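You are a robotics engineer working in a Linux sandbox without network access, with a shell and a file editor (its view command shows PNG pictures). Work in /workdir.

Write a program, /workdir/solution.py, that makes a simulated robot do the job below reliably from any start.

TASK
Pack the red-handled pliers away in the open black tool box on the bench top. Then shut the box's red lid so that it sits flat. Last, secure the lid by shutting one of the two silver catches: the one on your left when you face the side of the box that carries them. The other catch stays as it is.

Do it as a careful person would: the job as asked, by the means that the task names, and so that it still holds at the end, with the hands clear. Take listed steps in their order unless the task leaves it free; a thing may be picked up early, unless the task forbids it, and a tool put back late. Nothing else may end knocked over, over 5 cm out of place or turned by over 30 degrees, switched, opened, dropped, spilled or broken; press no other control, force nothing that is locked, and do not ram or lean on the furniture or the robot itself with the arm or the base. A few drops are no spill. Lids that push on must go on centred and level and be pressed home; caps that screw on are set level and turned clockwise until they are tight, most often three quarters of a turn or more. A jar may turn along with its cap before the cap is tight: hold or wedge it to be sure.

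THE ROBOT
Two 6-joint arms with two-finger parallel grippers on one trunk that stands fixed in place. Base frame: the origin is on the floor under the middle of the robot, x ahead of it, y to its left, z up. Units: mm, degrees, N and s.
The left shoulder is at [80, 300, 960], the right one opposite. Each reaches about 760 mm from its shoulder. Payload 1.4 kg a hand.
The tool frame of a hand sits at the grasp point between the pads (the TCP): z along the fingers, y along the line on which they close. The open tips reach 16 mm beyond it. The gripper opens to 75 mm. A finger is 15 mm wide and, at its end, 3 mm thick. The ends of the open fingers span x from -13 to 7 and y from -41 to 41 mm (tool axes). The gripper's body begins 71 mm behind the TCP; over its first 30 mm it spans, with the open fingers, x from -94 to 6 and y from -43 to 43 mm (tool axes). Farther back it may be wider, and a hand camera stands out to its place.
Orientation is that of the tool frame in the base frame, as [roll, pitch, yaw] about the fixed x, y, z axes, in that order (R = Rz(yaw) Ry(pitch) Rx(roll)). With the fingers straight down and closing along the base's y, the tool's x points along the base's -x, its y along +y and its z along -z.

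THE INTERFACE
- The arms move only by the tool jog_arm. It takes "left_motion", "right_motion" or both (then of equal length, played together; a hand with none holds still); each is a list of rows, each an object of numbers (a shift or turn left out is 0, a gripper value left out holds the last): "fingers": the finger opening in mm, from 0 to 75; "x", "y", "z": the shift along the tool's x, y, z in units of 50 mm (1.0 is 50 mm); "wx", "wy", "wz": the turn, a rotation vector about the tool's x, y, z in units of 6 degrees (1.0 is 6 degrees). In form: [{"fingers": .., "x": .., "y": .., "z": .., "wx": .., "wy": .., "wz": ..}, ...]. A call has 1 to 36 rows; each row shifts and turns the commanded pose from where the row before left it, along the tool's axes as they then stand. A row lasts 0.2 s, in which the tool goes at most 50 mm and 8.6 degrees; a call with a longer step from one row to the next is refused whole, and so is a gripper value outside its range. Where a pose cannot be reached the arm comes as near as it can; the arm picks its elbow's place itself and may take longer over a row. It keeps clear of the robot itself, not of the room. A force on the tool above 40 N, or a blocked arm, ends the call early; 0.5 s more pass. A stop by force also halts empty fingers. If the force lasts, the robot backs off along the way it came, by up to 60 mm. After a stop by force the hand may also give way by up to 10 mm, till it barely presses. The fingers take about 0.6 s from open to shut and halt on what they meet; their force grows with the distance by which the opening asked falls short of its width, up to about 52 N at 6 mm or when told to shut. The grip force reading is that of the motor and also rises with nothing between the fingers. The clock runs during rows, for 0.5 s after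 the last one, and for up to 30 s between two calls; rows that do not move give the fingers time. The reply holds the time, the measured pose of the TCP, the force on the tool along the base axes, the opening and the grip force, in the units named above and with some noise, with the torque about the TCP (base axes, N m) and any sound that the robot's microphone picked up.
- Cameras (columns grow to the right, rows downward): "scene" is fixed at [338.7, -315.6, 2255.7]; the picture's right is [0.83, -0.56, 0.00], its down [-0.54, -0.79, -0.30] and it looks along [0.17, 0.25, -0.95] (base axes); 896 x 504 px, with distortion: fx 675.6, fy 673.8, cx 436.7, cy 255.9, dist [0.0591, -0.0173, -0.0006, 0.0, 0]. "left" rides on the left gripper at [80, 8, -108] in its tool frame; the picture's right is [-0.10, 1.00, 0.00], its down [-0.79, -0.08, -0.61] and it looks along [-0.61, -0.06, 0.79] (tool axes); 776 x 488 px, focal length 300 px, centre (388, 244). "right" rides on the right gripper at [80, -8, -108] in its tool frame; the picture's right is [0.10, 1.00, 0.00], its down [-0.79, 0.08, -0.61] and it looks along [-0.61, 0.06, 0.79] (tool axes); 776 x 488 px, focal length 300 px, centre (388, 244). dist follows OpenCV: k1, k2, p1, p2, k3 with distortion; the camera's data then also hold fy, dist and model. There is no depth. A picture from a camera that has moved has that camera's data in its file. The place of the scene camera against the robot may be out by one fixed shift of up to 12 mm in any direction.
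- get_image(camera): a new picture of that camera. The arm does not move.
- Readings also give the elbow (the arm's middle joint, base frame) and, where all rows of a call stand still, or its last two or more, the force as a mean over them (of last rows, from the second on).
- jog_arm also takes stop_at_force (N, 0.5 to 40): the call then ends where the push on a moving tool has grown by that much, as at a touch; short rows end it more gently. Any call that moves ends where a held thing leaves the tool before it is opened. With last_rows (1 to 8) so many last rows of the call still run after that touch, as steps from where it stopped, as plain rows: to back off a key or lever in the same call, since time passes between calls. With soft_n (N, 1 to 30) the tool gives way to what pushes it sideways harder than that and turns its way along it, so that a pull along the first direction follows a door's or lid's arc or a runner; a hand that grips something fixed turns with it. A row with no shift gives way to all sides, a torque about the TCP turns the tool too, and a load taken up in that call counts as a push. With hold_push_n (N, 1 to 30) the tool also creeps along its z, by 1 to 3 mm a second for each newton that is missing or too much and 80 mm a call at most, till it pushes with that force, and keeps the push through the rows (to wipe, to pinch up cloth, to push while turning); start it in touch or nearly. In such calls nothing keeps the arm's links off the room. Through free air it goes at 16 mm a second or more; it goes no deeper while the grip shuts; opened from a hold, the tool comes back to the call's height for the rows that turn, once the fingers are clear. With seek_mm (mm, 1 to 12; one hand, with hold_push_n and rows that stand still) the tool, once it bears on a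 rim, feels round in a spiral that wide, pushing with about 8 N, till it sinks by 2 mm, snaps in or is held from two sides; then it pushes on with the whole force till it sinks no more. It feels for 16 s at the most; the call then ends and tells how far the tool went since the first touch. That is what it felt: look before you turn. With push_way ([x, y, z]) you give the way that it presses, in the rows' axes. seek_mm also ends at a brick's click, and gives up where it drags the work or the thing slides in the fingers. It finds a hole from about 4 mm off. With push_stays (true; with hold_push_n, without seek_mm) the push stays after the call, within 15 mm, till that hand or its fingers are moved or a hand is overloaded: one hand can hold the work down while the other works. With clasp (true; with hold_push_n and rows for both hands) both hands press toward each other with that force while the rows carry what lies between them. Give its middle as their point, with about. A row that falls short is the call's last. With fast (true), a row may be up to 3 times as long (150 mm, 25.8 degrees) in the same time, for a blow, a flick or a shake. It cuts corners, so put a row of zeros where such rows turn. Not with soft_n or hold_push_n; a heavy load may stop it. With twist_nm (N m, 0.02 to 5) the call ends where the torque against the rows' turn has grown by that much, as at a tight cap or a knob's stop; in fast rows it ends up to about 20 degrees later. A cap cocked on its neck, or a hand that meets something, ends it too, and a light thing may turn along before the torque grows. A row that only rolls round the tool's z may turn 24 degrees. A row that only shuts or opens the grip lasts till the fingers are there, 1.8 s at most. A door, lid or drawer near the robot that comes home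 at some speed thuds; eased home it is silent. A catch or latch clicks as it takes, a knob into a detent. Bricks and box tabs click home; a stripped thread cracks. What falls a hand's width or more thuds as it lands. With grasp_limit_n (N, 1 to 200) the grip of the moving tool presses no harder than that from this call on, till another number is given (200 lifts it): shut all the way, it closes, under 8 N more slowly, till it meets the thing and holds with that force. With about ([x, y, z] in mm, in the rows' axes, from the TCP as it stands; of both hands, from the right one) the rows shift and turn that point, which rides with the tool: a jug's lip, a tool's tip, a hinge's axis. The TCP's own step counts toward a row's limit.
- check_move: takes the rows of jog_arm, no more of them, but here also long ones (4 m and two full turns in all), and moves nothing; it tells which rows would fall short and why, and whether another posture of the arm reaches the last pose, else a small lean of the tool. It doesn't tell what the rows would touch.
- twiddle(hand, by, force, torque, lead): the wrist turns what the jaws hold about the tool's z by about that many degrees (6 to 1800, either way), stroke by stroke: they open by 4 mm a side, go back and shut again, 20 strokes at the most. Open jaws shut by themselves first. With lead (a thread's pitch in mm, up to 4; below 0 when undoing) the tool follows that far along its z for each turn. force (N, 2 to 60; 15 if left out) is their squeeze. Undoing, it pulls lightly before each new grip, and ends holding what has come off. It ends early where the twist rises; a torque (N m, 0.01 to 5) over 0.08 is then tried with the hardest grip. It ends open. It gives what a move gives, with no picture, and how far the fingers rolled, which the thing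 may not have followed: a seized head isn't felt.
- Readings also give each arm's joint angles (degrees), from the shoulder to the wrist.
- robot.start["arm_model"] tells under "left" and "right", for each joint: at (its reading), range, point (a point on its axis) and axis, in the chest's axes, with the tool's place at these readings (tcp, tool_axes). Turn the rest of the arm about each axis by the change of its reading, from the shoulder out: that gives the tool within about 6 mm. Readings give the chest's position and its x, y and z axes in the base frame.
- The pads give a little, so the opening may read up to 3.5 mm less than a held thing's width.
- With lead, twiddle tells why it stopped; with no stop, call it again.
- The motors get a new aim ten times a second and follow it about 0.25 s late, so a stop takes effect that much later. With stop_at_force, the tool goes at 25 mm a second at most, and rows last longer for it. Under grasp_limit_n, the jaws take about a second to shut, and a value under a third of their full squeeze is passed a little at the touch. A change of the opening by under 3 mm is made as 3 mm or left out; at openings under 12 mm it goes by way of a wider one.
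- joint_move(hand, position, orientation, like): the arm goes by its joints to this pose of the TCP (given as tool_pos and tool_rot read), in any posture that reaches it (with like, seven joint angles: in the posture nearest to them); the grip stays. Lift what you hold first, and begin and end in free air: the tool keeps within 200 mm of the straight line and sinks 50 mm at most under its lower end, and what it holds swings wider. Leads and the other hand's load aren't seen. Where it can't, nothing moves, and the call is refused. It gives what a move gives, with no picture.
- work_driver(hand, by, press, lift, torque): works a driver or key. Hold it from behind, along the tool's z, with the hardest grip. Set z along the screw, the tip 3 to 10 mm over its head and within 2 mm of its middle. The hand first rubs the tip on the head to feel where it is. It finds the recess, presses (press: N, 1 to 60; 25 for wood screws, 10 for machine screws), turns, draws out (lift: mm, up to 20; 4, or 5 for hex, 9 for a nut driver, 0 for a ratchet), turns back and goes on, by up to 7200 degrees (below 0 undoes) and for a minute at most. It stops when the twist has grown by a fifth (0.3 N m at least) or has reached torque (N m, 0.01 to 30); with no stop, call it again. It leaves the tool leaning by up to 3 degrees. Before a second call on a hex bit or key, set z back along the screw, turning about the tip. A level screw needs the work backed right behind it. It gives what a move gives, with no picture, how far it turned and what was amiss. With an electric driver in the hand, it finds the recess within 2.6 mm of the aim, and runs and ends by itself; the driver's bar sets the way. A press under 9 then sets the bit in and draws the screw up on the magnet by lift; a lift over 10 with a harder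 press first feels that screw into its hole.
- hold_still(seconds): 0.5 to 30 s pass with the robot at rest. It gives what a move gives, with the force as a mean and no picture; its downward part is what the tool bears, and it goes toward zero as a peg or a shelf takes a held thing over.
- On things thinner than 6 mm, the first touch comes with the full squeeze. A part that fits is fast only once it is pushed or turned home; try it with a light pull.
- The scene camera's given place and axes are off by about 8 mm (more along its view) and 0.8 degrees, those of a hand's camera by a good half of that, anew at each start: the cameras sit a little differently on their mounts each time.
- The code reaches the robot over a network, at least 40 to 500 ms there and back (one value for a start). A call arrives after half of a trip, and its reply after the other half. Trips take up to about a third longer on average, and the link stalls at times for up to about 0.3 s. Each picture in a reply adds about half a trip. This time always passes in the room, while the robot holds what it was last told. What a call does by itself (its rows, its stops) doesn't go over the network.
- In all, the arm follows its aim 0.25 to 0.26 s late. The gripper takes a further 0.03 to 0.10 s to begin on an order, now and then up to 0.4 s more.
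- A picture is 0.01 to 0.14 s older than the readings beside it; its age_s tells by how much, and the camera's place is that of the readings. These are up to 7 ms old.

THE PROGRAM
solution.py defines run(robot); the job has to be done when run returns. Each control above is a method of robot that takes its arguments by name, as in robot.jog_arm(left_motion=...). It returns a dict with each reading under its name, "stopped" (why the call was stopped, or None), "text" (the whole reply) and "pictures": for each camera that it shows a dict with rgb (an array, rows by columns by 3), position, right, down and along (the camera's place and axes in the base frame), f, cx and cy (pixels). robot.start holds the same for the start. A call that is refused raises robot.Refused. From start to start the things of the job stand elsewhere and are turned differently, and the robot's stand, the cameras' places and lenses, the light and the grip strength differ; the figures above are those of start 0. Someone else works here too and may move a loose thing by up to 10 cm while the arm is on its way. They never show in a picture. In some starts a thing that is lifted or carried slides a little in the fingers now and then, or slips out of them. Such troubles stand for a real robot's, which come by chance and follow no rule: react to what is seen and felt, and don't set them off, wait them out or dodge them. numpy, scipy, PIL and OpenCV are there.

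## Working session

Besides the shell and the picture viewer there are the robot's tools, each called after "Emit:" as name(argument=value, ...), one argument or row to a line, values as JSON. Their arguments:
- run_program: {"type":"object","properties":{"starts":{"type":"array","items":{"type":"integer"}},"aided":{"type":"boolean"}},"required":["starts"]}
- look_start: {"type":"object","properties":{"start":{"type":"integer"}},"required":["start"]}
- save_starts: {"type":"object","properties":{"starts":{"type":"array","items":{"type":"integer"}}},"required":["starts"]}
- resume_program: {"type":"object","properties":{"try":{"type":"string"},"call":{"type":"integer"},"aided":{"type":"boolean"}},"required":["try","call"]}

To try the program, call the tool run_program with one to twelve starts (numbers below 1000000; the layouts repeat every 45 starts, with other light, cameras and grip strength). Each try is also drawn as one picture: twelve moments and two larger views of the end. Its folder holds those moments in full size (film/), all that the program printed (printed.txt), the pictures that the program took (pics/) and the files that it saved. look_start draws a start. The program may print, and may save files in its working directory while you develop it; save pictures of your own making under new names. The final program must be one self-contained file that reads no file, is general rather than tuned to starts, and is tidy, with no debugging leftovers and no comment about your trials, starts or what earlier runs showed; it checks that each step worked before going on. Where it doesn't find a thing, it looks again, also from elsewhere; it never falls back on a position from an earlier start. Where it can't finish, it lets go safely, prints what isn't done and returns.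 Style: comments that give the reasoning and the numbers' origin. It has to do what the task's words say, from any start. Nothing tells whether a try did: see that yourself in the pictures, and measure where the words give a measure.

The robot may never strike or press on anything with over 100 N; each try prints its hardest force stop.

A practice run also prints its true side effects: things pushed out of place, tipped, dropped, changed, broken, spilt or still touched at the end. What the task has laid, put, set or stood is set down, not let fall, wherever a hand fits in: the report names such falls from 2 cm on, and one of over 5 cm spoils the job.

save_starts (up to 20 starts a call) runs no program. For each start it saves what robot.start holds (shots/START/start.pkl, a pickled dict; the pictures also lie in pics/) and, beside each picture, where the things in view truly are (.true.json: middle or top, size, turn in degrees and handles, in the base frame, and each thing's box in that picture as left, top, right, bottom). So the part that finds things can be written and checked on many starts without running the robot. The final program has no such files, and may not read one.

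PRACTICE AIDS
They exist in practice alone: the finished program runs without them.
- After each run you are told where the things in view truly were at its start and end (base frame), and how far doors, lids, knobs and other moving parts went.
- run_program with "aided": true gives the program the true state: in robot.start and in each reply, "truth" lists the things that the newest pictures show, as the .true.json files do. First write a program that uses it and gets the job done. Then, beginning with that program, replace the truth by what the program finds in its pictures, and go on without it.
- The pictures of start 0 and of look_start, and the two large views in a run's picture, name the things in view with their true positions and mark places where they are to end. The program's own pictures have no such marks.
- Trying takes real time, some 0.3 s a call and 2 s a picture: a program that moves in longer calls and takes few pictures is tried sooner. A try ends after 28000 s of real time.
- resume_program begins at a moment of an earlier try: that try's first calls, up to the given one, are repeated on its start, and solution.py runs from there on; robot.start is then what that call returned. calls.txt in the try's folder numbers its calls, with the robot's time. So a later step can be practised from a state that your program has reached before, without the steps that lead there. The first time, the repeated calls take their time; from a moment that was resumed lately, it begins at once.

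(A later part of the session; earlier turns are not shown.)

```bash
cd /workdir && cat src/2_vision.py
```

```text
# ---------------------------------------------------------------- pictures

DARK, RED, GREY = 0, 1, 2


def given_pose(picture):
    pose = shift(*picture['position'])
    axes = np.column_stack([picture['right'], picture['down'], picture['along']])
    pose[:3, :3] = Rotation.from_matrix(axes).as_matrix()
    return pose


class View:
    """A picture, with maps of its darkness, redness and greyness and of where the robot hides things."""

    def __init__(self, picture):
        self.given = given_pose(picture)
        self.pose = self.given
        self.focal = np.array([picture['f'], picture.get('fy', picture['f'])], float)
        self.centre = np.array([picture['cx'], picture['cy']], float)
        self.distortion = np.array(picture.get('dist', np.zeros(5)), float)
        self.rgb = cv2.GaussianBlur(np.asarray(picture['rgb'], np.float32), (0, 0), 0.7)
        red, green, blue = np.moveaxis(self.rgb, -1, 0)
        # The maps are ratios, so the exposure drops out. The wooden bench stays under
        # a redness of about 0.12; the lid and the handles lie near 0.4.
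        redness = np.clip(((red - green) / (red + green + 15) - 0.12) / 0.3, 0, 1)
        self.maps = np.stack([-np.log(red + 15), redness, 2 * (blue - red) / (blue + red + 15)])
        self.hidden = np.zeros(red.shape, np.uint8)

    def pixels(self, points):
        """Pixels of points that are given in the camera's frame."""
        k1, k2, p1, p2, k3 = self.distortion
        x, y = np.moveaxis(np.clip(points[..., :2] / np.maximum(points[..., 2:], 5), -3, 3), -1, 0)
        r2 = np.minimum(x * x + y * y, 2)
        gain = 1 + k1 * r2 + k2 * r2 ** 2 + k3 * r2 ** 3
        bent = [x * gain + 2 * p1 * x * y + p2 * (r2 + 2 * x * x), y * gain + 2 * p2 * x * y + p1 * (r2 + 2 * y * y)]
        return np.stack(bent, -1) * self.focal + self.centre

    def project(self, points):
        return self.pixels(carry(inverse(self.pose), points))

    def on_level(self, pixels, height):
        """Where the rays of these pixels meet a level plane."""
        matrix = np.array([[self.focal[0], 0, self.centre[0]], [0, self.focal[1], self.centre[1]], [0, 0, 1]])
        flat = cv2.undistortPoints(np.asarray(pixels, float).reshape(-1, 1, 2), matrix, self.distortion)[:, 0]
        rays = np.c_[flat, np.ones(len(flat))] @ self.pose[:3, :3].T
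        return self.pose[:3, 3] + rays * (height - self.pose[2, 3]) / np.minimum(rays[:, 2:], -1e-3)

    def hide(self, points, margin):
        """Mark the convex hull of these points, and so many pixels round it, as hidden."""
        local = carry(inverse(self.pose), points)
        local = local[local[:, 2] > 15]
        if len(local) > 2:
            hull = cv2.convexHull(self.pixels(local).astype(np.int32))
            cv2.fillConvexPoly(self.hidden, hull, 1)
            cv2.polylines(self.hidden, [hull], True, 1, 2 * margin)

    def hide_balls(self, centres, radii, margin):
        spokes = np.vstack([np.eye(3), -np.eye(3), 0.58 * corners((-1, -1, -1), (1, 1, 1))])
        self.hide((centres[:, None] + radii[:, None, None] * spokes).reshape(-1, 3), margin)

    def shows(self, pixels):
        rows, columns = self.hidden.shape
        inside = ((pixels > 3) & (pixels < (columns - 4, rows - 4))).all(-1)
        column, row = np.moveaxis(np.where(inside[..., None], pixels, 0).astype(int), -1, 0)
        return inside & (self.hidden[row, column] == 0)


def corners(low, high):
    return np.array([(x, y, z) for x in (low[0], high[0]) for y in (low[1], high[1]) for z in (low[2], high[2])], float)


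def sample(maps, kind, pixels):
    where = [np.broadcast_to(kind, pixels.shape[:-1]), pixels[..., 1], pixels[..., 0]]
    return ndimage.map_coordinates(maps, where, order=1, mode='nearest')


def behind(eye, points, frame, low, high):
    """Which points a block hides from the eye."""
    eye, points = carry(inverse(frame), eye[None]), carry(inverse(frame), points)
    ray = points - eye + 1e-9
    a, b = (np.array(low) - eye) / ray, (np.array(high) - eye) / ray
    return np.maximum(np.minimum(a, b).max(-1), 0) < np.minimum(np.maximum(a, b).min(-1), 1)


def shell_edges(bottom, top, wider=0.0):
    """Points on the edges of the box's rounded 400 x 208 shell: (place, direction, two face normals)."""
    radius, up = 14, np.array([0, 0, 1.0])
    angles = np.radians(np.concatenate([90 * k + np.linspace(0, 90, 5) for k in range(4)]))
    ring = np.repeat([(1, 1, 0), (-1, 1, 0), (-1, -1, 0), (1, -1, 0)], 5, 0) * (199 - radius, 103.5 + wider - radius, 0)
    ring = ring + radius * np.c_[np.cos(angles), np.sin(angles), 0 * angles] + (0, wider, 0)
    sides = unit(np.cross(np.roll(ring, -1, 0) - ring, up))
    edges = []
    for i, (a, b) in enumerate(zip(ring, np.roll(ring, -1, 0))):
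        for start, end, face in ((a + bottom * up, b + bottom * up, -up), (a + top * up, b + top * up, up),
                                 (a + bottom * up, a + top * up, sides[i - 1])):
            count = int(round(length(end - start) / 10))
            edges += [(start + (end - start) * (k + 0.5) / count, unit(end - start), sides[i], face) for k in range(count)]
    return np.array(edges)


BODY_EDGES, LID_EDGES = shell_edges(1.3, RIM - 0.8), shell_edges(RIM, LID_TOP - 0.3, 1.2)
LID_EDGES = LID_EDGES[(np.abs(LID_EDGES[:, 0] - (0, -104, RIM)) > (140, 2, 2)).any(1)]     # keepers and a lip break that edge


def box_outline(eye, lid_angle):
    """The outlines of the dark body and the red lid, as seen from a point of the box's frame.

    An outline is (points, unit vectors that lead out of it, the map in which it shows)."""
    body = (np.eye(4), (-198, -102, 2), (198, 102, RIM - 2))
    lid = (lid_frame(lid_angle), (-198, -102, RIM + 2), (198, 102, LID_TOP - 2))
    parts = []
    for edges, frame, screen, kind in ((BODY_EDGES, body[0], lid, DARK), (LID_EDGES, lid[0], body, RED)):
        points = carry(frame, edges[:, 0])
        along, face_a, face_b = np.moveaxis(edges[:, 1:] @ frame[:3, :3].T, 1, 0)
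        sight = eye - points
        keep = ((face_a * sight).sum(1) * (face_b * sight).sum(1) < 0) & ~behind(eye, points, *screen)
        keep &= length(points[:, 1:] - HINGE) > 14      # there the two parts run into each other
        if kind == DARK:        # against the lid the body is no darker in every light
            keep &= ~behind(eye, eye + 3 * (points - eye), *screen)
        out = unit(np.cross(along, sight))
        out *= np.sign((out * (face_a + face_b)).sum(1))[:, None]
        parts.append((points[keep], out[keep], np.full(keep.sum(), kind)))
    return [np.concatenate(column) for column in zip(*parts)]


def pliers_outline(eye):
    """The outline of the pliers' two red handles and grey head, as seen from a point of their frame."""
    x = np.linspace(-80, 10, 16)
    y, radius = np.interp(x, [-80, -45, -10, 10], [20.3, 20.7, 18.3, 14.7]), np.interp(x, [-80, 0, 10], [6.3, 7, 7.7])
    points, outs = [], []
    for side in (-1, 1):
        axis = np.c_[x, side * y, 0 * x]
        sight = unit(eye - axis)
        across = unit(np.cross(np.gradient(axis, axis=0), sight))
        lengthwise = np.cross(sight, across)
        for k, out in [(slice(None), across), (slice(None), -across),
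                       ([0] * 3, unit(-lengthwise[0] + np.outer([-0.5, 0, 0.5], across[0]))),
                       ([-1] * 3, 0.7 * unit(lengthwise[-1] + np.outer([-0.5, 0, 0.5], across[-1])))]:
            points.append(axis[k] + out * radius[k, None])
            outs.append(unit(out))
    kinds = np.r_[np.full(sum(map(len, points)), RED), np.full(16, GREY)]
    x = np.linspace(50, 82, 8)
    for side in (-1, 1):                # the jaws' flanks mirror the bench, so only their face shows grey
        points.append(np.c_[x, side * np.interp(x, [68, 86], [12, 6]), np.full(8, 5.5 * np.sign(eye[2]))])
        outs.append(np.tile((0, side, 0), (8, 1)))
    return np.vstack(points), np.vstack(outs), kinds


def fingers_outline(opening):
    """The outline of the fingers as their own camera sees it, in the tool's frame."""
    profile = np.array([(-46.2, 0, -45), (-15.6, 0, 3.7), (-3.9, 0, 16), (6, 0, 16), (6, 3, 16), (6, 7.2, -9.9), (6.3, 21.6, -45)])
    pieces = [(a + (b - a) * (k + 0.5) / count, b - a)
              for a, b, count in zip(profile, profile[1:], (10, 4, 3, 3, 8, 8)) for k in range(count)]

    def outline(eye):
        points, outs = [], []
        for side in (-1, 1):
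            place, along = np.moveaxis((np.array(pieces) + [(0, opening / 2, 0), (0, 0, 0)]) * (1, side, 1), 1, 0)
            points.append(place)
            outs.append(side * unit(np.cross(eye - place, along)))
        return np.vstack(points), np.vstack(outs), np.full(2 * len(pieces), DARK)

    return outline


class Match:
    """An outline fitted to a picture.

    place(d) gives the thing's pose in the camera's frame for so many parameters d, each
    expected to be 0 give or take 1; bend(d, points) gives its shape. The result is d, what the edges
    alone tell about it (information), and how many of the outline's visible points found an edge."""

    def __init__(self, view, outline, place, bend, count, width, screens):
        self.view, self.outline, self.place, self.bend, self.screens = view, outline, place, bend, screens
        self.d = np.zeros(count)
        self.information, self.found, self.share, self.seen = np.zeros((count, count)), 0, 0.0, 0
        if self.search(width):
            self.refine()

    def visible(self):
        pose = self.place(self.d)
        points, out, kind = self.outline(inverse(pose)[:3, 3])
        local = carry(pose, self.bend(self.d, points))
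        keep = (local[:, 2] > 30) & self.view.shows(self.view.pixels(local))
        for block in self.screens:
            keep &= ~behind(self.view.pose[:3, 3], carry(self.view.pose, local), *block)
        return points[keep], out[keep], kind[keep]

    def search(self, width):
        """Coarse: the most contrast between so many mm inside the outline and as far outside."""
        points, out, kind = self.visible()
        if len(points) < 12:
            return False
        scale = self.view.focal[0] / np.median(carry(self.place(self.d), points)[:, 2])

        def best(width, centre, extent):
            maps = np.stack([cv2.GaussianBlur(m, (0, 0), np.clip(0.6 * width * scale, 1, 9)) for m in self.view.maps])

            def contrast(d):
                poses, bent = self.place(d), self.bend(d, points)
                inner, outer = (self.view.pixels(carry(poses, bent + s * width * out)) for s in (-1, 1))
                step = np.clip(sample(maps, kind, inner) - sample(maps, kind, outer), -0.3, 0.6)
                return (step * np.where(kind == RED, 1.5, 1)).sum(-1) - 0.3 * (d * d).sum(-1)

            return maximise(contrast, centre - extent, centre + extent, 200, 8)

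        # A wide band finds the outline from farther off, but other things can mislead it.
        tries = best(width, self.d, 2.5), best(width, best(2.5 * width, self.d, 3)[0], 0.8)
        self.d = max(tries, key=lambda found: found[1])[0]
        return True

    def refine(self):
        """Fine: robust least squares on the strongest edge across each point of the outline."""
        for span in (9, 6, 4, 3, 3, 2):
            points, out, kind = self.visible()
            if len(points) < 12:
                return

            def at(d, aside=0):
                return self.view.pixels(carry(self.place(d), self.bend(d, points) + aside))

            pixels = at(self.d)
            normal = unit(at(self.d, out) - pixels)
            offset, strength = self.edges(pixels, normal, kind, span)
            slope = slopes(lambda d: (at(d) * normal).sum(-1), self.d, 0.01)
            step = 0 * self.d
            for _ in range(6):      # neighbouring points err alike, so each counts as 2 pixels uncertain
                weight = (strength > 0.15) / (1 + ((offset - slope @ step) * 3 / span) ** 2) ** 2 / 4
                self.information = slope.T @ (slope * weight[:, None])
                step = np.linalg.solve(self.information + np.eye(len(step)), slope.T @ (weight * offset) - self.d)
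            self.d = self.d + step
        hits = (strength > 0.15) & (np.abs(offset) < 1.6)
        self.found, self.seen, self.share = hits.sum(), len(hits), hits.mean()

    def edges(self, pixels, normal, kind, span):
        offsets = np.arange(-span - 1, span + 1.1, 0.5)
        values = sample(self.view.maps, kind[:, None], pixels[:, None] + offsets[:, None] * normal[:, None])
        drop, offsets = values[:, :-4] - values[:, 4:], offsets[2:-2]
        i = np.clip((drop * (1 - 0.4 * (offsets / span) ** 2)).argmax(1), 1, len(offsets) - 2)
        a, b, c = (drop[np.arange(len(i)), i + k] for k in (-1, 0, 1))
        return offsets[i] + 0.5 * np.clip((c - a) / (2 * np.maximum(2 * b - a - c, 1e-6)), -1, 1), b


def red_patches(view):
    """The pixels of each visible red patch, the largest first."""
    count, labels, stats, _ = cv2.connectedComponentsWithStats(((view.maps[RED] > 0.5) & (view.hidden == 0)).astype(np.uint8))
    order = 1 + np.argsort(-stats[1:, cv2.CC_STAT_AREA])
    return [np.argwhere(labels == k)[:, ::-1] for k in order[:12] if stats[k, cv2.CC_STAT_AREA] >= 25]
```

```bash
cd /workdir && cat src/4_sight.py src/5_moves.py
```

```text
# ---------------------------------------------------------------- finding the things

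CELL = 4.0      # of a map of the bench within the right arm's reach, at the height of flat things
CELLS = np.stack(np.meshgrid(np.arange(420, 920, CELL), np.arange(-760, 200, CELL), BENCH + 6, indexing='ij'), -1)[:, :, 0]


def first_of_the_best(tries):
    """Of (match, belief) pairs that fit about equally well, the earliest, which assumes the least change."""
    most = max(match.found for match, _ in tries)
    return next(pair for pair in tries if pair[0].found >= 0.92 * most)


class Sight(Rig):
    """Keeps track of the box, the pliers and what lies about them."""

    def __init__(self, robot):
        super().__init__(robot)
        self.lid, self.box_known = LID_OPEN, False
        self.spread, self.pliers_known = 0.0, False
        self.clutter = np.zeros(CELLS.shape[:2], bool)

    @property
    def box(self):
        return box_pose(self.belief.x)

    @property
    def pliers(self):
        return lying(self.belief.x[PLIERS], BENCH + PLIERS_HEIGHT)

    def box_blocks(self):
        return (body_blocks(self.box) + lid_block(self.box, self.lid) + lid_fittings(self.box, self.lid)
                + catch_block(self.box, LEFT_CATCH) + catch_block(self.box, RIGHT_CATCH))

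    def look(self, camera):
        """Take a picture, and bring the belief up to date by the box's outline in it."""
        view = self.picture(camera)
        tries = [self.match_box(view, self.belief)] if self.box_known else []
        if not tries or (tries[0][0].seen > 60 and tries[0][0].share < 0.55):
            # Not where it was, or not seen yet. A place elsewhere has to fit clearly better.
            tries += [self.match_box(view, self.belief.reset(BOX, place, (25, 25, 7))) for place in self.box_guesses(view)]
        scores = [match.found * (1.3 if self.box_known and i == 0 else 1) for i, (match, _) in enumerate(tries)]
        view.has_box = False
        if tries:
            match, belief = tries[int(np.argmax(scores))]
            if match.found >= 25 and match.share >= 0.5:
                self.belief, self.box_known, view.has_box = belief, True, True
                view.pose = view.pose_for(belief.x)
        return view

    def box_stayed(self, hand):
        """A last look before the hand closes in. It refines the box's place, unless someone has moved that altogether."""
        ends = [(-200, 0, 0), (200, 0, 0)]
        before = carry(self.box, ends)
        if not self.look(hand).has_box:
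            self.look('scene')
        return length(carry(self.box, ends) - before).max() < 20

    def match_box(self, view, belief, lid=None):
        return belief.observe(view, lambda eye: box_outline(eye, self.lid if lid is None else lid),
                              lambda x: inverse(view.pose_for(x)) @ box_pose(x), (1.0, 0.2), 5)

    def fit_lid(self, camera):
        """Take a picture, and settle which of these angles the lid stands at: shut, ajar or open."""
        view = self.picture(camera)
        tries = [self.match_box(view, self.belief, lid) + (lid,) for lid in (0, 6, 12, LID_OPEN)]
        match, belief, lid = max(tries, key=lambda t: t[0].found * t[0].share)
        if match.found < 40 or match.share < 0.55:
            return False
        self.belief, self.lid = belief, lid
        return True

    def box_guesses(self, view):
        """Places to try, from the large red patches: one of them is the lid."""
        lid_middle = carry(lid_frame(self.lid), [(0, 0, RIM + 35)])[0]
        for patch in red_patches(view)[:2]:
            x, y, _ = np.median(view.on_level(patch, BENCH + lid_middle[2]), 0)
            if len(patch) > 1500 and 400 < x < 1000 and abs(y) < 560:
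                for yaw in range(-54, 55, 18):
                    yield (*((x, y) - carry(turn('z', yaw), [lid_middle])[0, :2]), yaw)

    def match_pliers(self, view, belief, pose, slack, spread):
        """As Belief.observe, for pliers at pose(x) that stand open by about so much; the match tells by how much."""
        match, belief = belief.observe(view, pliers_outline, lambda x: inverse(view.pose_for(x)) @ pose(x), slack, 3,
                                       self.box_blocks(), lambda d, points: spread_out(points, spread + 5 * d[..., 6]))
        match.spread = max(0.0, spread + 5 * match.d[6])
        match.good = match.found >= 35 and match.share > 0.62
        return match, belief

    def pliers_guesses(self, view, height, inside):
        """Places and spreads to try, from each red patch that may be a handle."""
        lid = (self.box @ lid_frame(self.lid), (-212, -125, RIM - 12), (212, 116, LID_TOP + 12))
        for patch in red_patches(view):
            spots = view.on_level(patch, height)
            spots = spots[~behind(view.pose[:3, 3], spots, *lid)]
            if len(spots) < 0.7 * len(patch):
                continue
            x, y, _ = middle = (np.percentile(spots, 5, 0) + np.percentile(spots, 95, 0)) / 2
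            in_box = block_distance(middle[None], *solid_box(self.box)[0])[0] < 0
            if in_box == inside and 440 < x < 950 and -750 < y < 450:
                # Its long axis gives that handle's direction, but not its sign, nor which handle it is.
                axis = np.linalg.eigh(np.cov(spots[:, :2].T))[1][:, 1]
                guesses = []
                for flip, side, spread in itertools.product((0, 180), (-1, 1), (0, 24)):
                    yaw = np.degrees(np.arctan2(axis[1], axis[0])) + flip + side * (spread / 2 + 3)
                    handle = spread_out(np.array([(-35, 19 * side, 0)]), spread)
                    guesses.append(((*carry(lying((x, y, yaw), 0), -handle)[0, :2], yaw), spread))
                yield guesses

    def find_pliers(self, view, inside=False):
        """Search a view for the pliers, lying on the bench or else inside the box."""
        height = BENCH + PLIERS_HEIGHT + inside * BOX_FLOOR

        def attempt(belief, spread):
            return self.match_pliers(view, belief, lambda x: lying(x[PLIERS], height), (1.0, 0.5), spread)

        tries = []
        if self.pliers_known and not inside:
            tries.append(attempt(self.belief.loosen(PLIERS, (4, 4, 2)), self.spread))
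            match = tries[0][0]     # where they are expected, less will do: from close by only part of them shows
            match.good = match.found >= 25 and match.share > 0.5
        for guesses in itertools.islice(self.pliers_guesses(view, height, inside), 4):
            if any(match.good and match.share > 0.8 for match, _ in tries):
                break
            tries += [attempt(self.belief.reset(PLIERS, place, (12, 12, 6)), spread) for place, spread in guesses]
        tries = [(match, belief) for match, belief in tries if match.good]
        if tries:
            match, self.belief = first_of_the_best(tries)
            self.spread, self.pliers_known = match.spread, True
            view.pose = view.pose_for(self.belief.x)
            self.note_clutter(view)
        return bool(tries)

    def note_clutter(self, view):
        """Map the sharp edges on the bench: those of other things, and its own. Stains and shadows are softer."""
        light, square = np.log(view.rgb + 15), np.ones((5, 5), np.uint8)
        sharp = (cv2.dilate(light, square) - cv2.erode(light, square)).max(-1) > 0.24
        hidden = cv2.dilate(view.hidden, square, iterations=10) > 0
        eye, points = view.pose[:3, 3], CELLS.reshape(-1, 3)
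        pixels = view.project(points)
        seen = view.shows(pixels) & (sample(hidden[None], 0, pixels.round()) == 0) & (unit(eye - points)[:, 2] > 0.6)
        for frame, low, high in self.box_blocks() + solid_box(self.box):
            seen &= ~behind(eye, points, frame, np.subtract(low, 15), np.add(high, 15))
        self.clutter.flat[seen] = sample(sharp[None], 0, pixels[seen].round())
        self.clutter.flat[length(points[:, None] - pliers_balls(self.pliers, self.spread)[0]).min(1) < 22] = False

    def free_room(self, points):
        """How far these points are, over the bench, from anything on that map. Hollows under 80 mm count as full."""
        near = ndimage.distance_transform_edt(np.pad(~self.clutter, 1)) * CELL <= 40
        room = 40 - ndimage.distance_transform_edt(near) * CELL
        return ndimage.map_coordinates(room, 1 + np.moveaxis(points - CELLS[0, 0], -1, 0)[:2] / CELL, order=1, mode='nearest')


# ---------------------------------------------------------------- moving about

def pointing(place, heading, tilt, roll=0.0):
    """A tool pose whose fingers lean from straight down toward a heading."""
    return shift(*np.moveaxis(place, -1, 0)) @ turn('z', heading) @ turn('y', -np.asarray(tilt)) @ DOWN @ turn('z', roll)


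def resting(hand):
    """Drawn back from the bench, out of the other arm's way and the scene camera's."""
    return pointing(np.array([270, 340.0 * SIDE[hand], 1010]), 10 * SIDE[hand], 10)


class Mover(Sight):
    """Plans and drives collision-free moves."""

    def obstacles(self, hand):
        """All that a hand passes at a distance: flat things on the bench count as a 20 mm layer."""
        other = OTHER[hand]
        return (bench_block(20) + room_blocks(self.box) + self.box_blocks() + self.arm(other).blocks(self.angles(other))
                + ([(self.tool(other) @ self.load[other], (-88, -28, -8), (88, 28, 8))] if self.holds(other) else []))

    def balls(self, hand, q):
        return self.arm(hand).balls(q, self.opening(hand), self.load[hand])

    def over_bench(self, hand, q):
        """How far in from the bench's edge the carried pliers are: should they slip out, they must not reach the floor."""
        return (self.arm(hand).tool(q) @ self.load[hand])[..., 0, 3] - BENCH_EDGE if self.holds(hand) else np.inf

    def over_box(self, hand, q):
        """How far the carried pliers would be from the box, should they turn down in the fingers by 25 degrees."""
        if not self.holds(hand):
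            return np.inf
        tool = self.arm(hand).tool(q)
        centres, radii = pliers_balls(tool @ self.load[hand])
        centres[..., 2] -= 0.42 * length(centres[..., :2] - tool[..., None, :2, 3])
        return clearance((centres, radii), solid_box(self.box))

    def route(self, hand, goal, blocks):
        """A path of joint angles: straight, or bent as little as keeps 35 mm clear (less near its ends)."""
        start, t = self.angles(hand), np.linspace(0, 1, 21)[:, None]

        def path(bends):
            return start + t * (goal - start) + 3 * t * (1 - t) * ((1 - t) * bends[..., None, :6] + t * bends[..., None, 6:])

        def room(bends):
            q = path(bends)
            return least(clearance(self.balls(hand, q), blocks), 35 + joint_room(q),
                         20 + self.over_bench(hand, q) / 3, 25 + self.over_box(hand, q))

        bends = np.zeros(12)
        straight = room(bends)
        wanted = least(35, straight[0] - 2 + 120 * t[:, 0], straight[-1] - 2 + 120 * t[::-1, 0])
        if (straight < wanted).any():
            reach = np.tile([50, 70, 70, 70, 50, 50], 2)
            bends, _ = maximise(lambda b: np.minimum((room(b) - wanted).min(-1), 0) - 0.06 * length(b), -reach, reach, 120, 12)
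            if (room(bends) < np.minimum(wanted - 2, 15)).any():
                raise Trouble('the %s arm has no clear way' % hand)
        return path(bends)

    def travel(self, hand, tool, pace=35):
        """Through free air to a pose. A slip in either hand stops the robot, but is no reason not to go on."""
        for _ in range(3):
            if self.astray[hand]:
                self.fix_aim(hand)
            self.bias[hand] = np.zeros(6)
            path = self.route(hand, self.arm(hand).joints(tool), self.obstacles(hand))
            self.follow(hand, path[1:], pace)
            if self.distance(hand, tool) < 25:
                return
            if self.reading['stopped'] and 'left the tool' not in self.reading['stopped']:
                break
            self.lose_aim(hand)
        raise Trouble('the %s arm was stopped on its way' % hand)

    def parked(self, hand):
        return self.distance(hand, resting(hand)) < 40

    def park(self, hand):
        if not self.parked(hand) and not self.holds(hand):
            self.travel(hand, resting(hand))

    def lift_off(self, hand):
        """Ease a push, then draw the fingers back along themselves."""
        clear = self.tool(hand) @ shift(z=-50)
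        for _ in range(3):      # the robot stops once if it takes the lid for a held thing that slips
            if self.follow(hand, [self.angles(hand)], 12) and self.line(hand, clear):
                break

    def face(self, hand, target, eye, roll=0.0):
        """Bring the hand's camera as near to eye as is safe, so that a point shows above the fingers in its picture."""
        arm, blocks = self.arm(hand), self.obstacles(hand)

        def score(q):
            camera = arm.tool(q) @ self.mount[hand]
            sight = unit(carry(inverse(camera), [target])[..., 0, :])
            room = clearance(self.balls(hand, q), blocks)
            return (4 * np.minimum(room - 50, 0) - length(camera[..., :3, 3] - eye)
                    - 400 * length(sight - unit(np.array([0, -0.36, 1]))) - 0.5 * np.abs(q[..., 5] - roll))

        q, _ = maximise(score, (-60, -30, 35, -70, 25, -100), (75, 90, 150, 75, 155, 100), 150)
        self.travel(hand, arm.tool(q))

    def view_from(self, hand, target, eye, roll=0.0):
        self.face(hand, target, eye, roll)
        return self.look(hand)

    def find_box(self):
        self.look('scene')
        for hand in SIDE:       # a wrist may start right beside the open lid, so it draws back more than it rises
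            self.line(hand, shift(x=-70, z=40) @ self.tool(hand), 25)
        for _ in range(3):
            if self.look('scene').has_box:
                return
            for hand in SIDE:
                self.line(hand, resting(hand), 25)
                if self.look(hand).has_box:
                    return
        raise Trouble('the tool box was not found')

    def survey(self):
        """Look the scene over afresh, with both arms out of the picture."""
        for hand in SIDE:
            self.park(hand)
        self.belief = self.belief.loosen(BOX, (8, 8, 2))
        return self.look('scene')

    def calibrate(self, hand):
        """Views of the box from several sides, with the wrist turned differently, give the arm's errors."""
        self.grip(hand, OPEN)
        middle, side = carry(self.box, [(-40, 40, 110)])[0], SIDE[hand]
        eyes = [(340, 260 * side, 1200), (400, middle[1] + 80 * side, 1260), (480, middle[1] + 400 * side, 1180)]
        before, views = self.belief, []
        for round_ in range(3):
            views += [self.view_from(hand, middle, np.add(eye, (-40 * round_, 0, 40 * round_)), roll * (-1) ** round_)
                      for eye, roll in zip(eyes, (0, 40, -40))]
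            # Go through them again, the clearest first, so that no doubtful one misleads the rest.
            self.belief = before
            mounted, left = self.learn_mount(hand, views), list(views)
            while left:
                tries = [self.match_box(view, self.belief) + (view,) for view in left]
                match, belief, view = max(tries, key=lambda t: t[0].found * t[0].share ** 3)
                if match.found < 40 or match.share < 0.6:
                    break
                self.belief = belief
                left.remove(view)
            if len(views) - len(left) >= 3 and (mounted or round_ == 2):
                return
        raise Trouble("the %s hand's camera does not find the tool box" % hand)
```

```bash
cd /workdir && cat src/6_pliers.py
```

```text
# ---------------------------------------------------------------- picking up the pliers

PAD = shift(-2, 0, 9)       # where the pads meet the pliers while the fingertips stand on the bench
BEARING = np.array([0, 0, -2.5])    # N; it takes the soft arm some 20 mm farther down, if nothing is there
HANDLES, JAWS = -32.0, 58.0
ENOUGH_ROOM = 12.0          # twice the error with which a hand is placed
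# A grasp is (x, heading, tilt, lean): the fingers close across the pliers at x, and slant along them by tilt.
# Between these places the pliers taper and slip out. A sideways lean gains reach, but lifts one fingertip.
GRASPS = np.array([(x, heading, tilt, lean) for x, most in ((HANDLES - 14, 4), (HANDLES + 6, 4), (JAWS, 10))
                   for heading, tilt, lean in itertools.product((0, 180), (0, 12, 24, 32, 38, 43), (0, -most, most))], float)


def grasp(x, heading, tilt, lean=0.0):
    """The tool in the pliers' frame."""
    return shift(x) @ turn('x', lean) @ turn('z', heading) @ turn('y', -tilt) @ DOWN @ inverse(PAD)


def grasp_opening(x, spread):
    return np.minimum(pliers_width(x, spread) + 26, OPEN)


def hover(tool):
    """The fingertips some 25 mm above anything flat, and a little drawn back, which saves reach."""
    return shift(z=26) @ tool @ shift(z=-16)


def touch_down(arms, hand, tool):
    """From just above, until the fingertips or their load bear lightly on what is under them."""
    arms.line(hand, tool, 8)
    arms.follow(hand, [arms.angles(hand)], 8, BEARING - PLIERS_WEIGHT * arms.holds(hand))


def rate_grasps(arms, pliers, spread, cost):
    """The room that each of GRASPS leaves, and its merit. One with a high cost is only a last resort."""
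    x, _, tilt, lean = GRASPS.T
    tool, spread = pliers[..., None, :, :] @ grasp(*GRASPS.T), np.asarray(spread)[..., None]
    arm, opening, blocks = arms.arm('right'), grasp_opening(x, spread), room_blocks(arms.box) + arms.box_blocks()
    rooms = [2.5 * (opening - pliers_width(x, spread)) - 25]
    for pose in (tool, hover(tool)):
        q, room = arm.reach(pose)
        balls = arm.balls(q, OPEN)
        rooms += [room, clearance(balls, blocks), 8 + clearance(balls, bench_block(14), BEYOND_FINGERS)]
    tips = least(*[arms.free_room((tool @ shift(0, side * (opening / 2 + 2), 9))[..., :3, 3]) for side in (-1, 1)])
    room = least(*rooms, 3 + np.maximum(tips, 0), np.maximum(30 - 3 * cost, 4))
    return room, np.minimum(room, 24) - 0.5 * cost - 0.08 * np.abs(tilt - 38) - 0.4 * np.abs(lean)


def still_there(arms):
    """A last close look. It refines the pliers' place, unless someone has moved them altogether."""
    before = pliers_balls(arms.pliers, arms.spread)[0]
    return arms.find_pliers(arms.look('right')) and length(pliers_balls(arms.pliers, arms.spread)[0] - before).max() < 22


def pick_up(arms, plan):
    arms.grip('right', grasp_opening(plan[0], arms.spread))
    arms.travel('right', hover(arms.pliers @ grasp(*plan)))
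    if not still_there(arms):
        return False
    tool = arms.pliers @ grasp(*plan)
    arms.place('right', hover(tool), 2.5)
    touch_down(arms, 'right', tool)
    if abs(arms.grip('right', 0) - pliers_width(plan[0])) < 6:
        arms.load['right'], arms.spread = inverse(grasp(*plan[:3])), 0.0
    else:
        arms.grip('right', grasp_opening(plan[0], arms.spread))
    arms.line('right', hover(tool))
    return arms.holds('right')


# ---------------------------------------------------------------- drawing the pliers within reach
# Far off, the hand can only close crosswise to the arm. Pliers that lie otherwise, or are hemmed in,
# are first swung round with the shut fingertips. A push from outside also shuts their handles.

SWINGS = np.array(list(itertools.product((-1, 1), (-66, -46, -22, 8, 36, 60), (20, 40, 65, 95))), float)    # side, x, mm
POSTURES = np.array(list(itertools.product((0, -25, 18, 35), (0, 25, 40, 48, 53, 57), (0, -45, 45, -65, 65, -90, 90))), float)


def swung(pliers, swing, share):
    """The pliers after this share of a push square on their side. A thing that slides on a table turns about the
    point r^2 / d beyond its centre of friction (x = 10), where d is the push's lever and r its support's radius."""
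    side, x, distance = np.moveaxis(swing, -1, 0)
    centre = 10 - 52 ** 2 / (x - 10)
    return pliers @ shift(centre) @ turn('z', -side * np.degrees(share * distance / (x - centre))) @ shift(-centre)


def hook(pliers, spread, swing, posture, share):
    """The tool at this share of a swing; at 0 it is still clear of the pliers."""
    (side, x, _), (veer, tilt, roll) = np.moveaxis(swing, -1, 0), np.moveaxis(posture, -1, 0)
    start, now = pliers @ shift(x), swung(pliers, swing, share)
    heading = Arm('right').bearing(start[..., :3, 3]) + veer
    # Fingers that slant across the pliers meet them before their tips do.
    fingers = pointing(np.zeros(3), heading, tilt)[..., :3, 2]
    slant = np.maximum(side * (fingers * now[..., :3, 1]).sum(-1) / -fingers[..., 2], 0)
    aside = pliers_width(x) / 2 + 4 + 10 * slant if share else pliers_width(x, spread) / 2 + 13 + 6 * slant
    return pointing((now @ shift(x, side * aside, TIP_RADIUS - PLIERS_HEIGHT))[..., :3, 3], heading, tilt, roll) @ inverse(TIP)


def plan_swing(arms, cost, merit_now):
    """The swing that leaves the best grasp, or comes nearest to one, and shoves the pliers against nothing. None if none helps."""
    arm, blocks, rooms = arms.arm('right'), room_blocks(arms.box) + arms.box_blocks(), []
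    tools = [hook(arms.pliers, arms.spread, SWINGS[:, None], POSTURES, share) for share in (0, 0.5, 1)]
    for tool in tools + [hover(tools[0])]:
        q, room = arm.reach(tool)
        balls = arm.balls(q, 0)
        rooms += [room, clearance(balls, blocks), 8 + clearance(balls, bench_block(16), BEYOND_FINGERS)]
    room = least(*rooms)
    landing = arms.free_room((tools[0] @ TIP)[..., :3, 3])
    ease = 4 * np.minimum(room - 16, 0) + 3 * np.minimum(landing - 12, 0) - np.abs(POSTURES) @ (0.03, 0.05, 0.01)

    poses = np.stack([swung(arms.pliers, SWINGS, share) for share in np.linspace(0, 1, 7)])
    centres, radii = pliers_balls(poses)
    intrusion = np.maximum(0, -least((arms.free_room(centres) - radii - 3).min(-1), poses[..., 0, 3] - BENCH_EDGE - 45,
                                     clearance((centres, radii), solid_box(arms.box)) - 12))
    merit = rate_grasps(arms, poses[-1], arms.spread * (SWINGS[:, 1] > 0), cost)[1].max(-1)
    gain = merit - 6 * np.sqrt(np.maximum(ENOUGH_ROOM - merit, 0)) - 0.8 * np.minimum(merit, 0)
    value = (gain - 3 * (intrusion.max(0) - intrusion[0]) - 0.04 * SWINGS[:, 2])[:, None] + ease
    value[(room < 4) | (merit < merit_now + 3)[:, None]] = -np.inf
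    swing, posture = np.unravel_index(value.argmax(), value.shape)
    return (SWINGS[swing], POSTURES[posture]) if np.isfinite(value.max()) else None


def nudge(arms, plan):
    def tool(share):
        return hook(arms.pliers, arms.spread, *plan, share)

    arms.grip('right', 0)
    arms.travel('right', hover(tool(0)))
    arms.settle('right', hover(tool(0)), 3)
    touch_down(arms, 'right', tool(0))
    level = shift(z=(arms.tool('right') - tool(0))[2, 3].clip(-6, 6))
    stroke = np.stack([level @ tool(share) for share in np.linspace(0.1, 1, 10)])
    drag = 1.8 * unit((stroke[-1] - stroke[0])[:3, 3])      # N; the friction would keep the soft arm 15 mm behind
    arms.follow('right', arms.arm('right').joints(stroke), 8, drag + BEARING)
    arms.follow('right', [arms.angles('right')], 8)
    arms.line('right', hover(arms.tool('right')))
    after = swung(arms.pliers, plan[0], 1)
    arms.belief = arms.belief.reset(PLIERS, (*after[:2, 3], np.degrees(np.arctan2(after[1, 0], after[0, 0]))), (15, 15, 10))


# ---------------------------------------------------------------- laying the pliers down

def box_floor(arms):
    return arms.box @ shift(z=BOX_FLOOR)


def plan_lay(arms, hand, load, spot):
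    """Joint angles at which this hand has the pliers lying near a spot, and the room that they leave."""
    arm, blocks, level = arms.arm(hand), room_blocks(arms.box) + arms.box_blocks(), spot[2, 3]
    opening = grasp_opening(inverse(load)[0, 3], 0) - 8

    def lowered(plan):
        x, y, veer, tilt, roll = np.moveaxis(plan, -1, 0)
        place = (spot @ shift(x, y))[..., :3, 3]
        tool = pointing(place, arm.bearing(place) + veer, tilt, roll)
        tips = carry(tool, [(0, side * (opening / 2 - 7), 11) for side in (-1, 1)]), TIP_RADIUS
        lowest = least(*[(centres[..., 2] - radii).min(-1) for centres, radii in (pliers_balls(tool @ load), tips)])
        return shift(z=level - lowest) @ tool

    def rate(plan):
        tool = lowered(plan)
        q, room = arm.reach(tool)
        balls = arm.balls(q, opening, load)
        room = least(room + 2, clearance(balls, blocks), 12 + clearance(balls, bench_block(level - BENCH), BEYOND_FINGERS), 24)
        # One end may touch first. Their middle then has this far to sink; 20 mm would count as a fall.
        sink = (tool @ load @ shift(12))[..., 2, 3] - level - PLIERS_HEIGHT
        return room - 0.2 * sink - 2 * np.maximum(sink - 16, 0)

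    plan, room = maximise(rate, (-70, -50, -35, 30, -60), (30, 50, 35, 62, 60), 250, 12)
    return arm.joints(lowered(plan)), room


def plan_descent(arms, hand, bottom):
    """A path of joint angles from above the box's rim down to the angles bottom."""
    blocks, t = room_blocks(arms.box) + arms.box_blocks(), np.linspace(1, 0, 9)[:, None]

    def score(top):
        q = bottom + t[:-1] * (top[:, None] - bottom)
        balls = arms.balls(hand, q)
        rising = clearance(balls, bench_block(BOX_FLOOR)) + 30 - 110 * t[:-1, 0]
        on_the_way = least(clearance(balls, blocks) + 5 - 15 * t[:-1, 0], rising, joint_room(q), arms.over_bench(hand, q)).min(-1)
        above = least(clearance(arms.balls(hand, top), solid_box(arms.box)) - 5, arms.over_box(hand, top) + 20)
        return least(on_the_way, above, 2 * (top[:, 2] - 20), 25) - 0.02 * length(top - bottom)

    top, _ = maximise(score, bottom - (15, 50, 15, 60, 25, 25), bottom + (15, 0, 50, 30, 25, 25), 150, 12)
    return bottom + t * (top - bottom)


def lay_down(arms, hand, spot):
    path = plan_descent(arms, hand, plan_lay(arms, hand, arms.load[hand], spot)[0])
    box, tools = arms.box, arms.arm(hand).tool(path)
    arms.travel(hand, tools[0], 25)
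    if not arms.holds(hand) or not arms.box_stayed(hand):
        return
    tools = arms.box @ inverse(box) @ tools
    path, opening = arms.arm(hand).joints(tools), min(arms.opening(hand) + 18, OPEN)
    arms.place(hand, tools[0], 4)
    arms.follow(hand, path[1:-1], 12)
    if arms.holds(hand) and arms.distance(hand, tools[-1]) < RIM:
        touch_down(arms, hand, tools[-1])
    if arms.holds(hand) and arms.distance(hand, tools[-1]) < 70:
        # In a slack grip the pliers turn and sink till they lie flat, however they have slid on the way.
        arms.grip(hand, 0, 2)
        arms.line(hand, tools[-1], 8, BEARING / 2 - PLIERS_WEIGHT)
        if arms.distance(hand, tools[-1]) < 25:
            arms.load[hand] = None
        arms.grip(hand, 0 if arms.holds(hand) else opening)
    reached = min(length(path - arms.angles(hand)).argmin(), len(path) - 2)
    arms.follow(hand, path[reached::-1], 12)
    if arms.holds(hand):
        raise Trouble('the hand does not get down far enough to let go')


def put_back(arms, hand):
    """To start over or to give up: onto the bench in front of the catches, which both arms reach."""
    lay_down(arms, hand, shift(620, arms.box[1, 3] - 270, BENCH))


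# ---------------------------------------------------------------- from hand to hand
# The pliers lie within the right arm's reach only, but often only the left arm reaches the box's floor.

def plan_handover(arms, load):
    """For pliers that sit so in the right hand: the room that a hand-over leaves, there and in the box;
    the right tool's pose; the face of the pliers that the left hand comes from, and its grasp."""
    left, right, held = arms.arm('left'), arms.arm('right'), inverse(load)
    blocks, plans = bench_block(20) + room_blocks(arms.box) + arms.box_blocks() + solid_box(arms.box), []
    for face in (0, 180):       # the hands meet in a V on the same face, or side by side on opposite faces
        taking = grasp(JAWS if held[0, 3] < 0 else HANDLES, face + 180 * (held[0, 0] < 0), 40) @ shift(z=4)

        def score(q):
            giver = right.tool(q)
            taker, rooms = giver @ load @ turn('x', face) @ taking, [(giver @ load)[:, 0, 3] - BENCH_EDGE - 25]
            for giver_back, taker_back in ((0, 70), (0, 0), (60, 0)):
                right_q, right_room = right.reach(giver @ shift(z=-giver_back))
                left_q, left_room = left.reach(taker @ shift(z=-taker_back))
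                balls = right.balls(right_q, OPEN, load if taker_back else None), left.balls(left_q, OPEN)
                rooms += [gap(*balls), least(right_room, left_room, clearance(balls[0], blocks), clearance(balls[1], blocks)) - 10]
            return least(*rooms, 30) - 0.02 * (giver[:, 2, 3] - 1050)

        q, room = maximise(score, (-60, -10, 30, -80, 10, -110), (10, 80, 140, 80, 170, 110), 120, 12)
        in_box = plan_lay(arms, 'left', inverse(taking), box_floor(arms))[1]
        plans.append((min(room - 4, in_box), right.tool(q), face, taking))
    return max(plans, key=lambda plan: plan[0] - plan[2] / 90)


def see_load(arms):
    """The left camera measures how the pliers sit in the right hand, since they may have slid."""
    view, q, load = arms.picture('left', ['left']), arms.read_angles('right'), arms.load['right']
    tries = [arms.match_pliers(view, arms.belief, lambda x: tool_pose('right', q, x) @ load, slack, 0.0)
             for slack in ((3, 4), (8, 8), (14, 14))]
    match, belief = first_of_the_best(tries)
    if match.found >= 40 and match.share > 0.5:     # the fingers hide part of them
        arms.belief = belief
        arms.load['right'] = inverse(arms.tool('right')) @ view.pose_for(belief.x) @ match.place(match.d)


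def hand_over(arms, giver, face, taking):
    """Pass the pliers to the left hand, which first has a look square at that face of them."""
    def pliers():
        return arms.tool('right') @ arms.load['right'] @ turn('x', face)

    arms.grip('left', OPEN)
    arms.travel('right', giver, 25)
    for _ in range(3):
        if arms.holds('right'):
            arms.face('left', *carry(pliers(), [(0, 0, 0), (taking[0, 3], 0, 220)]))
        if arms.holds('right'):
            see_load(arms)
            if arms.arm('left').reach(pliers() @ taking)[1] < -5:
                break
            arms.travel('left', pliers() @ taking @ shift(z=-70))
        if not arms.holds('right'):
            return
        tool = pliers() @ taking
        arms.place('left', tool @ shift(z=-35), 3)
        arms.line('left', tool, 8)
        if abs(arms.grip('left', 0) - pliers_width(taking[0, 3])) < 6:
            arms.load = {'left': inverse(taking), 'right': None}
            for hand in SIDE:       # the weight passes from one soft arm to the other
                arms.follow(hand, [arms.angles(hand)], 8)
            arms.grip('right', OPEN)
            arms.line('right', arms.tool('right') @ shift(z=-60))
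            arms.park('right')
            return
        arms.grip('left', OPEN)
        arms.line('left', tool @ shift(z=-70))
    arms.park('left')
    put_back(arms, 'right')     # they sit badly in that hand, so it takes them afresh


# ---------------------------------------------------------------- packing the pliers

def see_on_bench(arms):
    """Find the pliers with the right hand's camera: where they were, where the scene camera has them, or anywhere within reach."""
    def look_at(place):
        eye = (shift(*place) @ turn('z', Arm('right').bearing(place)) @ shift(-130, 0, 240))[:3, 3]
        return arms.find_pliers(arms.view_from('right', place, eye))

    arms.park('left')
    if arms.pliers_known and look_at(arms.pliers[:3, 3]):
        return True
    if arms.find_pliers(arms.survey()) and look_at(arms.pliers[:3, 3]):
        return True
    return any(look_at(np.array([660, y, BENCH])) and look_at(arms.pliers[:3, 3]) for y in (-500, -300, -100))


def see_in_box(arms, hand):
    for eye in ((-200, -20, 360), (-120, -60, 400)):
        if arms.find_pliers(arms.view_from(hand, *carry(arms.box, [(-20, 0, 0), eye])), inside=True):
            return True
    return arms.find_pliers(arms.survey(), inside=True)


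def rate_lays(arms):
    """How much room each of GRASPS would cost in the box, whichever hand then lays the pliers there."""
    rooms, plenty = np.zeros(len(GRASPS)), ENOUGH_ROOM + 4
    for x, heading in np.unique(GRASPS[:, :2], axis=0):
        by_left = plan_handover(arms, inverse(grasp(x, heading, 38)))[0]
        for tilt in np.unique(GRASPS[:, 2]):
            by_right = by_left if by_left > plenty else plan_lay(arms, 'right', inverse(grasp(x, heading, tilt)), box_floor(arms))[1]
            rooms[(GRASPS[:, :3] == (x, heading, tilt)).all(1)] = min(max(by_left, by_right), plenty)
    return rooms.max() - rooms


def take_pliers(arms):
    """Get the pliers into the right hand. False if they are nowhere on the bench."""
    cost, failures = rate_lays(arms), np.zeros(len(GRASPS))
    for _ in range(12):
        if not see_on_bench(arms):
            return False
        room, merit = rate_grasps(arms, arms.pliers, arms.spread, cost + 2.5 * failures)
        swing = plan_swing(arms, cost, merit.max()) if room.max() < ENOUGH_ROOM else None
        if swing:
            nudge(arms, swing)
            failures[:] = 0
        elif room.max() < 3:
            raise Trouble('the pliers lie where the hand cannot get at them')
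        elif pick_up(arms, GRASPS[merit.argmax()]):
            return True
        else:
            failures += (GRASPS[:, :2] == GRASPS[merit.argmax(), :2]).all(1)
    raise Trouble('the hand gets no hold on the pliers')


def pack_pliers(arms):
    for _ in range(6):
        if not any(map(arms.holds, SIDE)) and not take_pliers(arms):
            if see_in_box(arms, 'right'):       # they may have slipped out right over it
                return
            raise Trouble('the pliers were not found')
        if arms.holds('right'):
            room = plan_lay(arms, 'right', arms.load['right'], box_floor(arms))[1]
            if room < ENOUGH_ROOM:
                left_room, *handover = plan_handover(arms, arms.load['right'])
                if left_room > room + 2:
                    hand_over(arms, *handover)
        for hand in filter(arms.holds, SIDE):
            lay_down(arms, hand, box_floor(arms))
            if not arms.holds(hand) and see_in_box(arms, hand):
                arms.park('right')
                return
    raise Trouble('the pliers did not get into the box')
```

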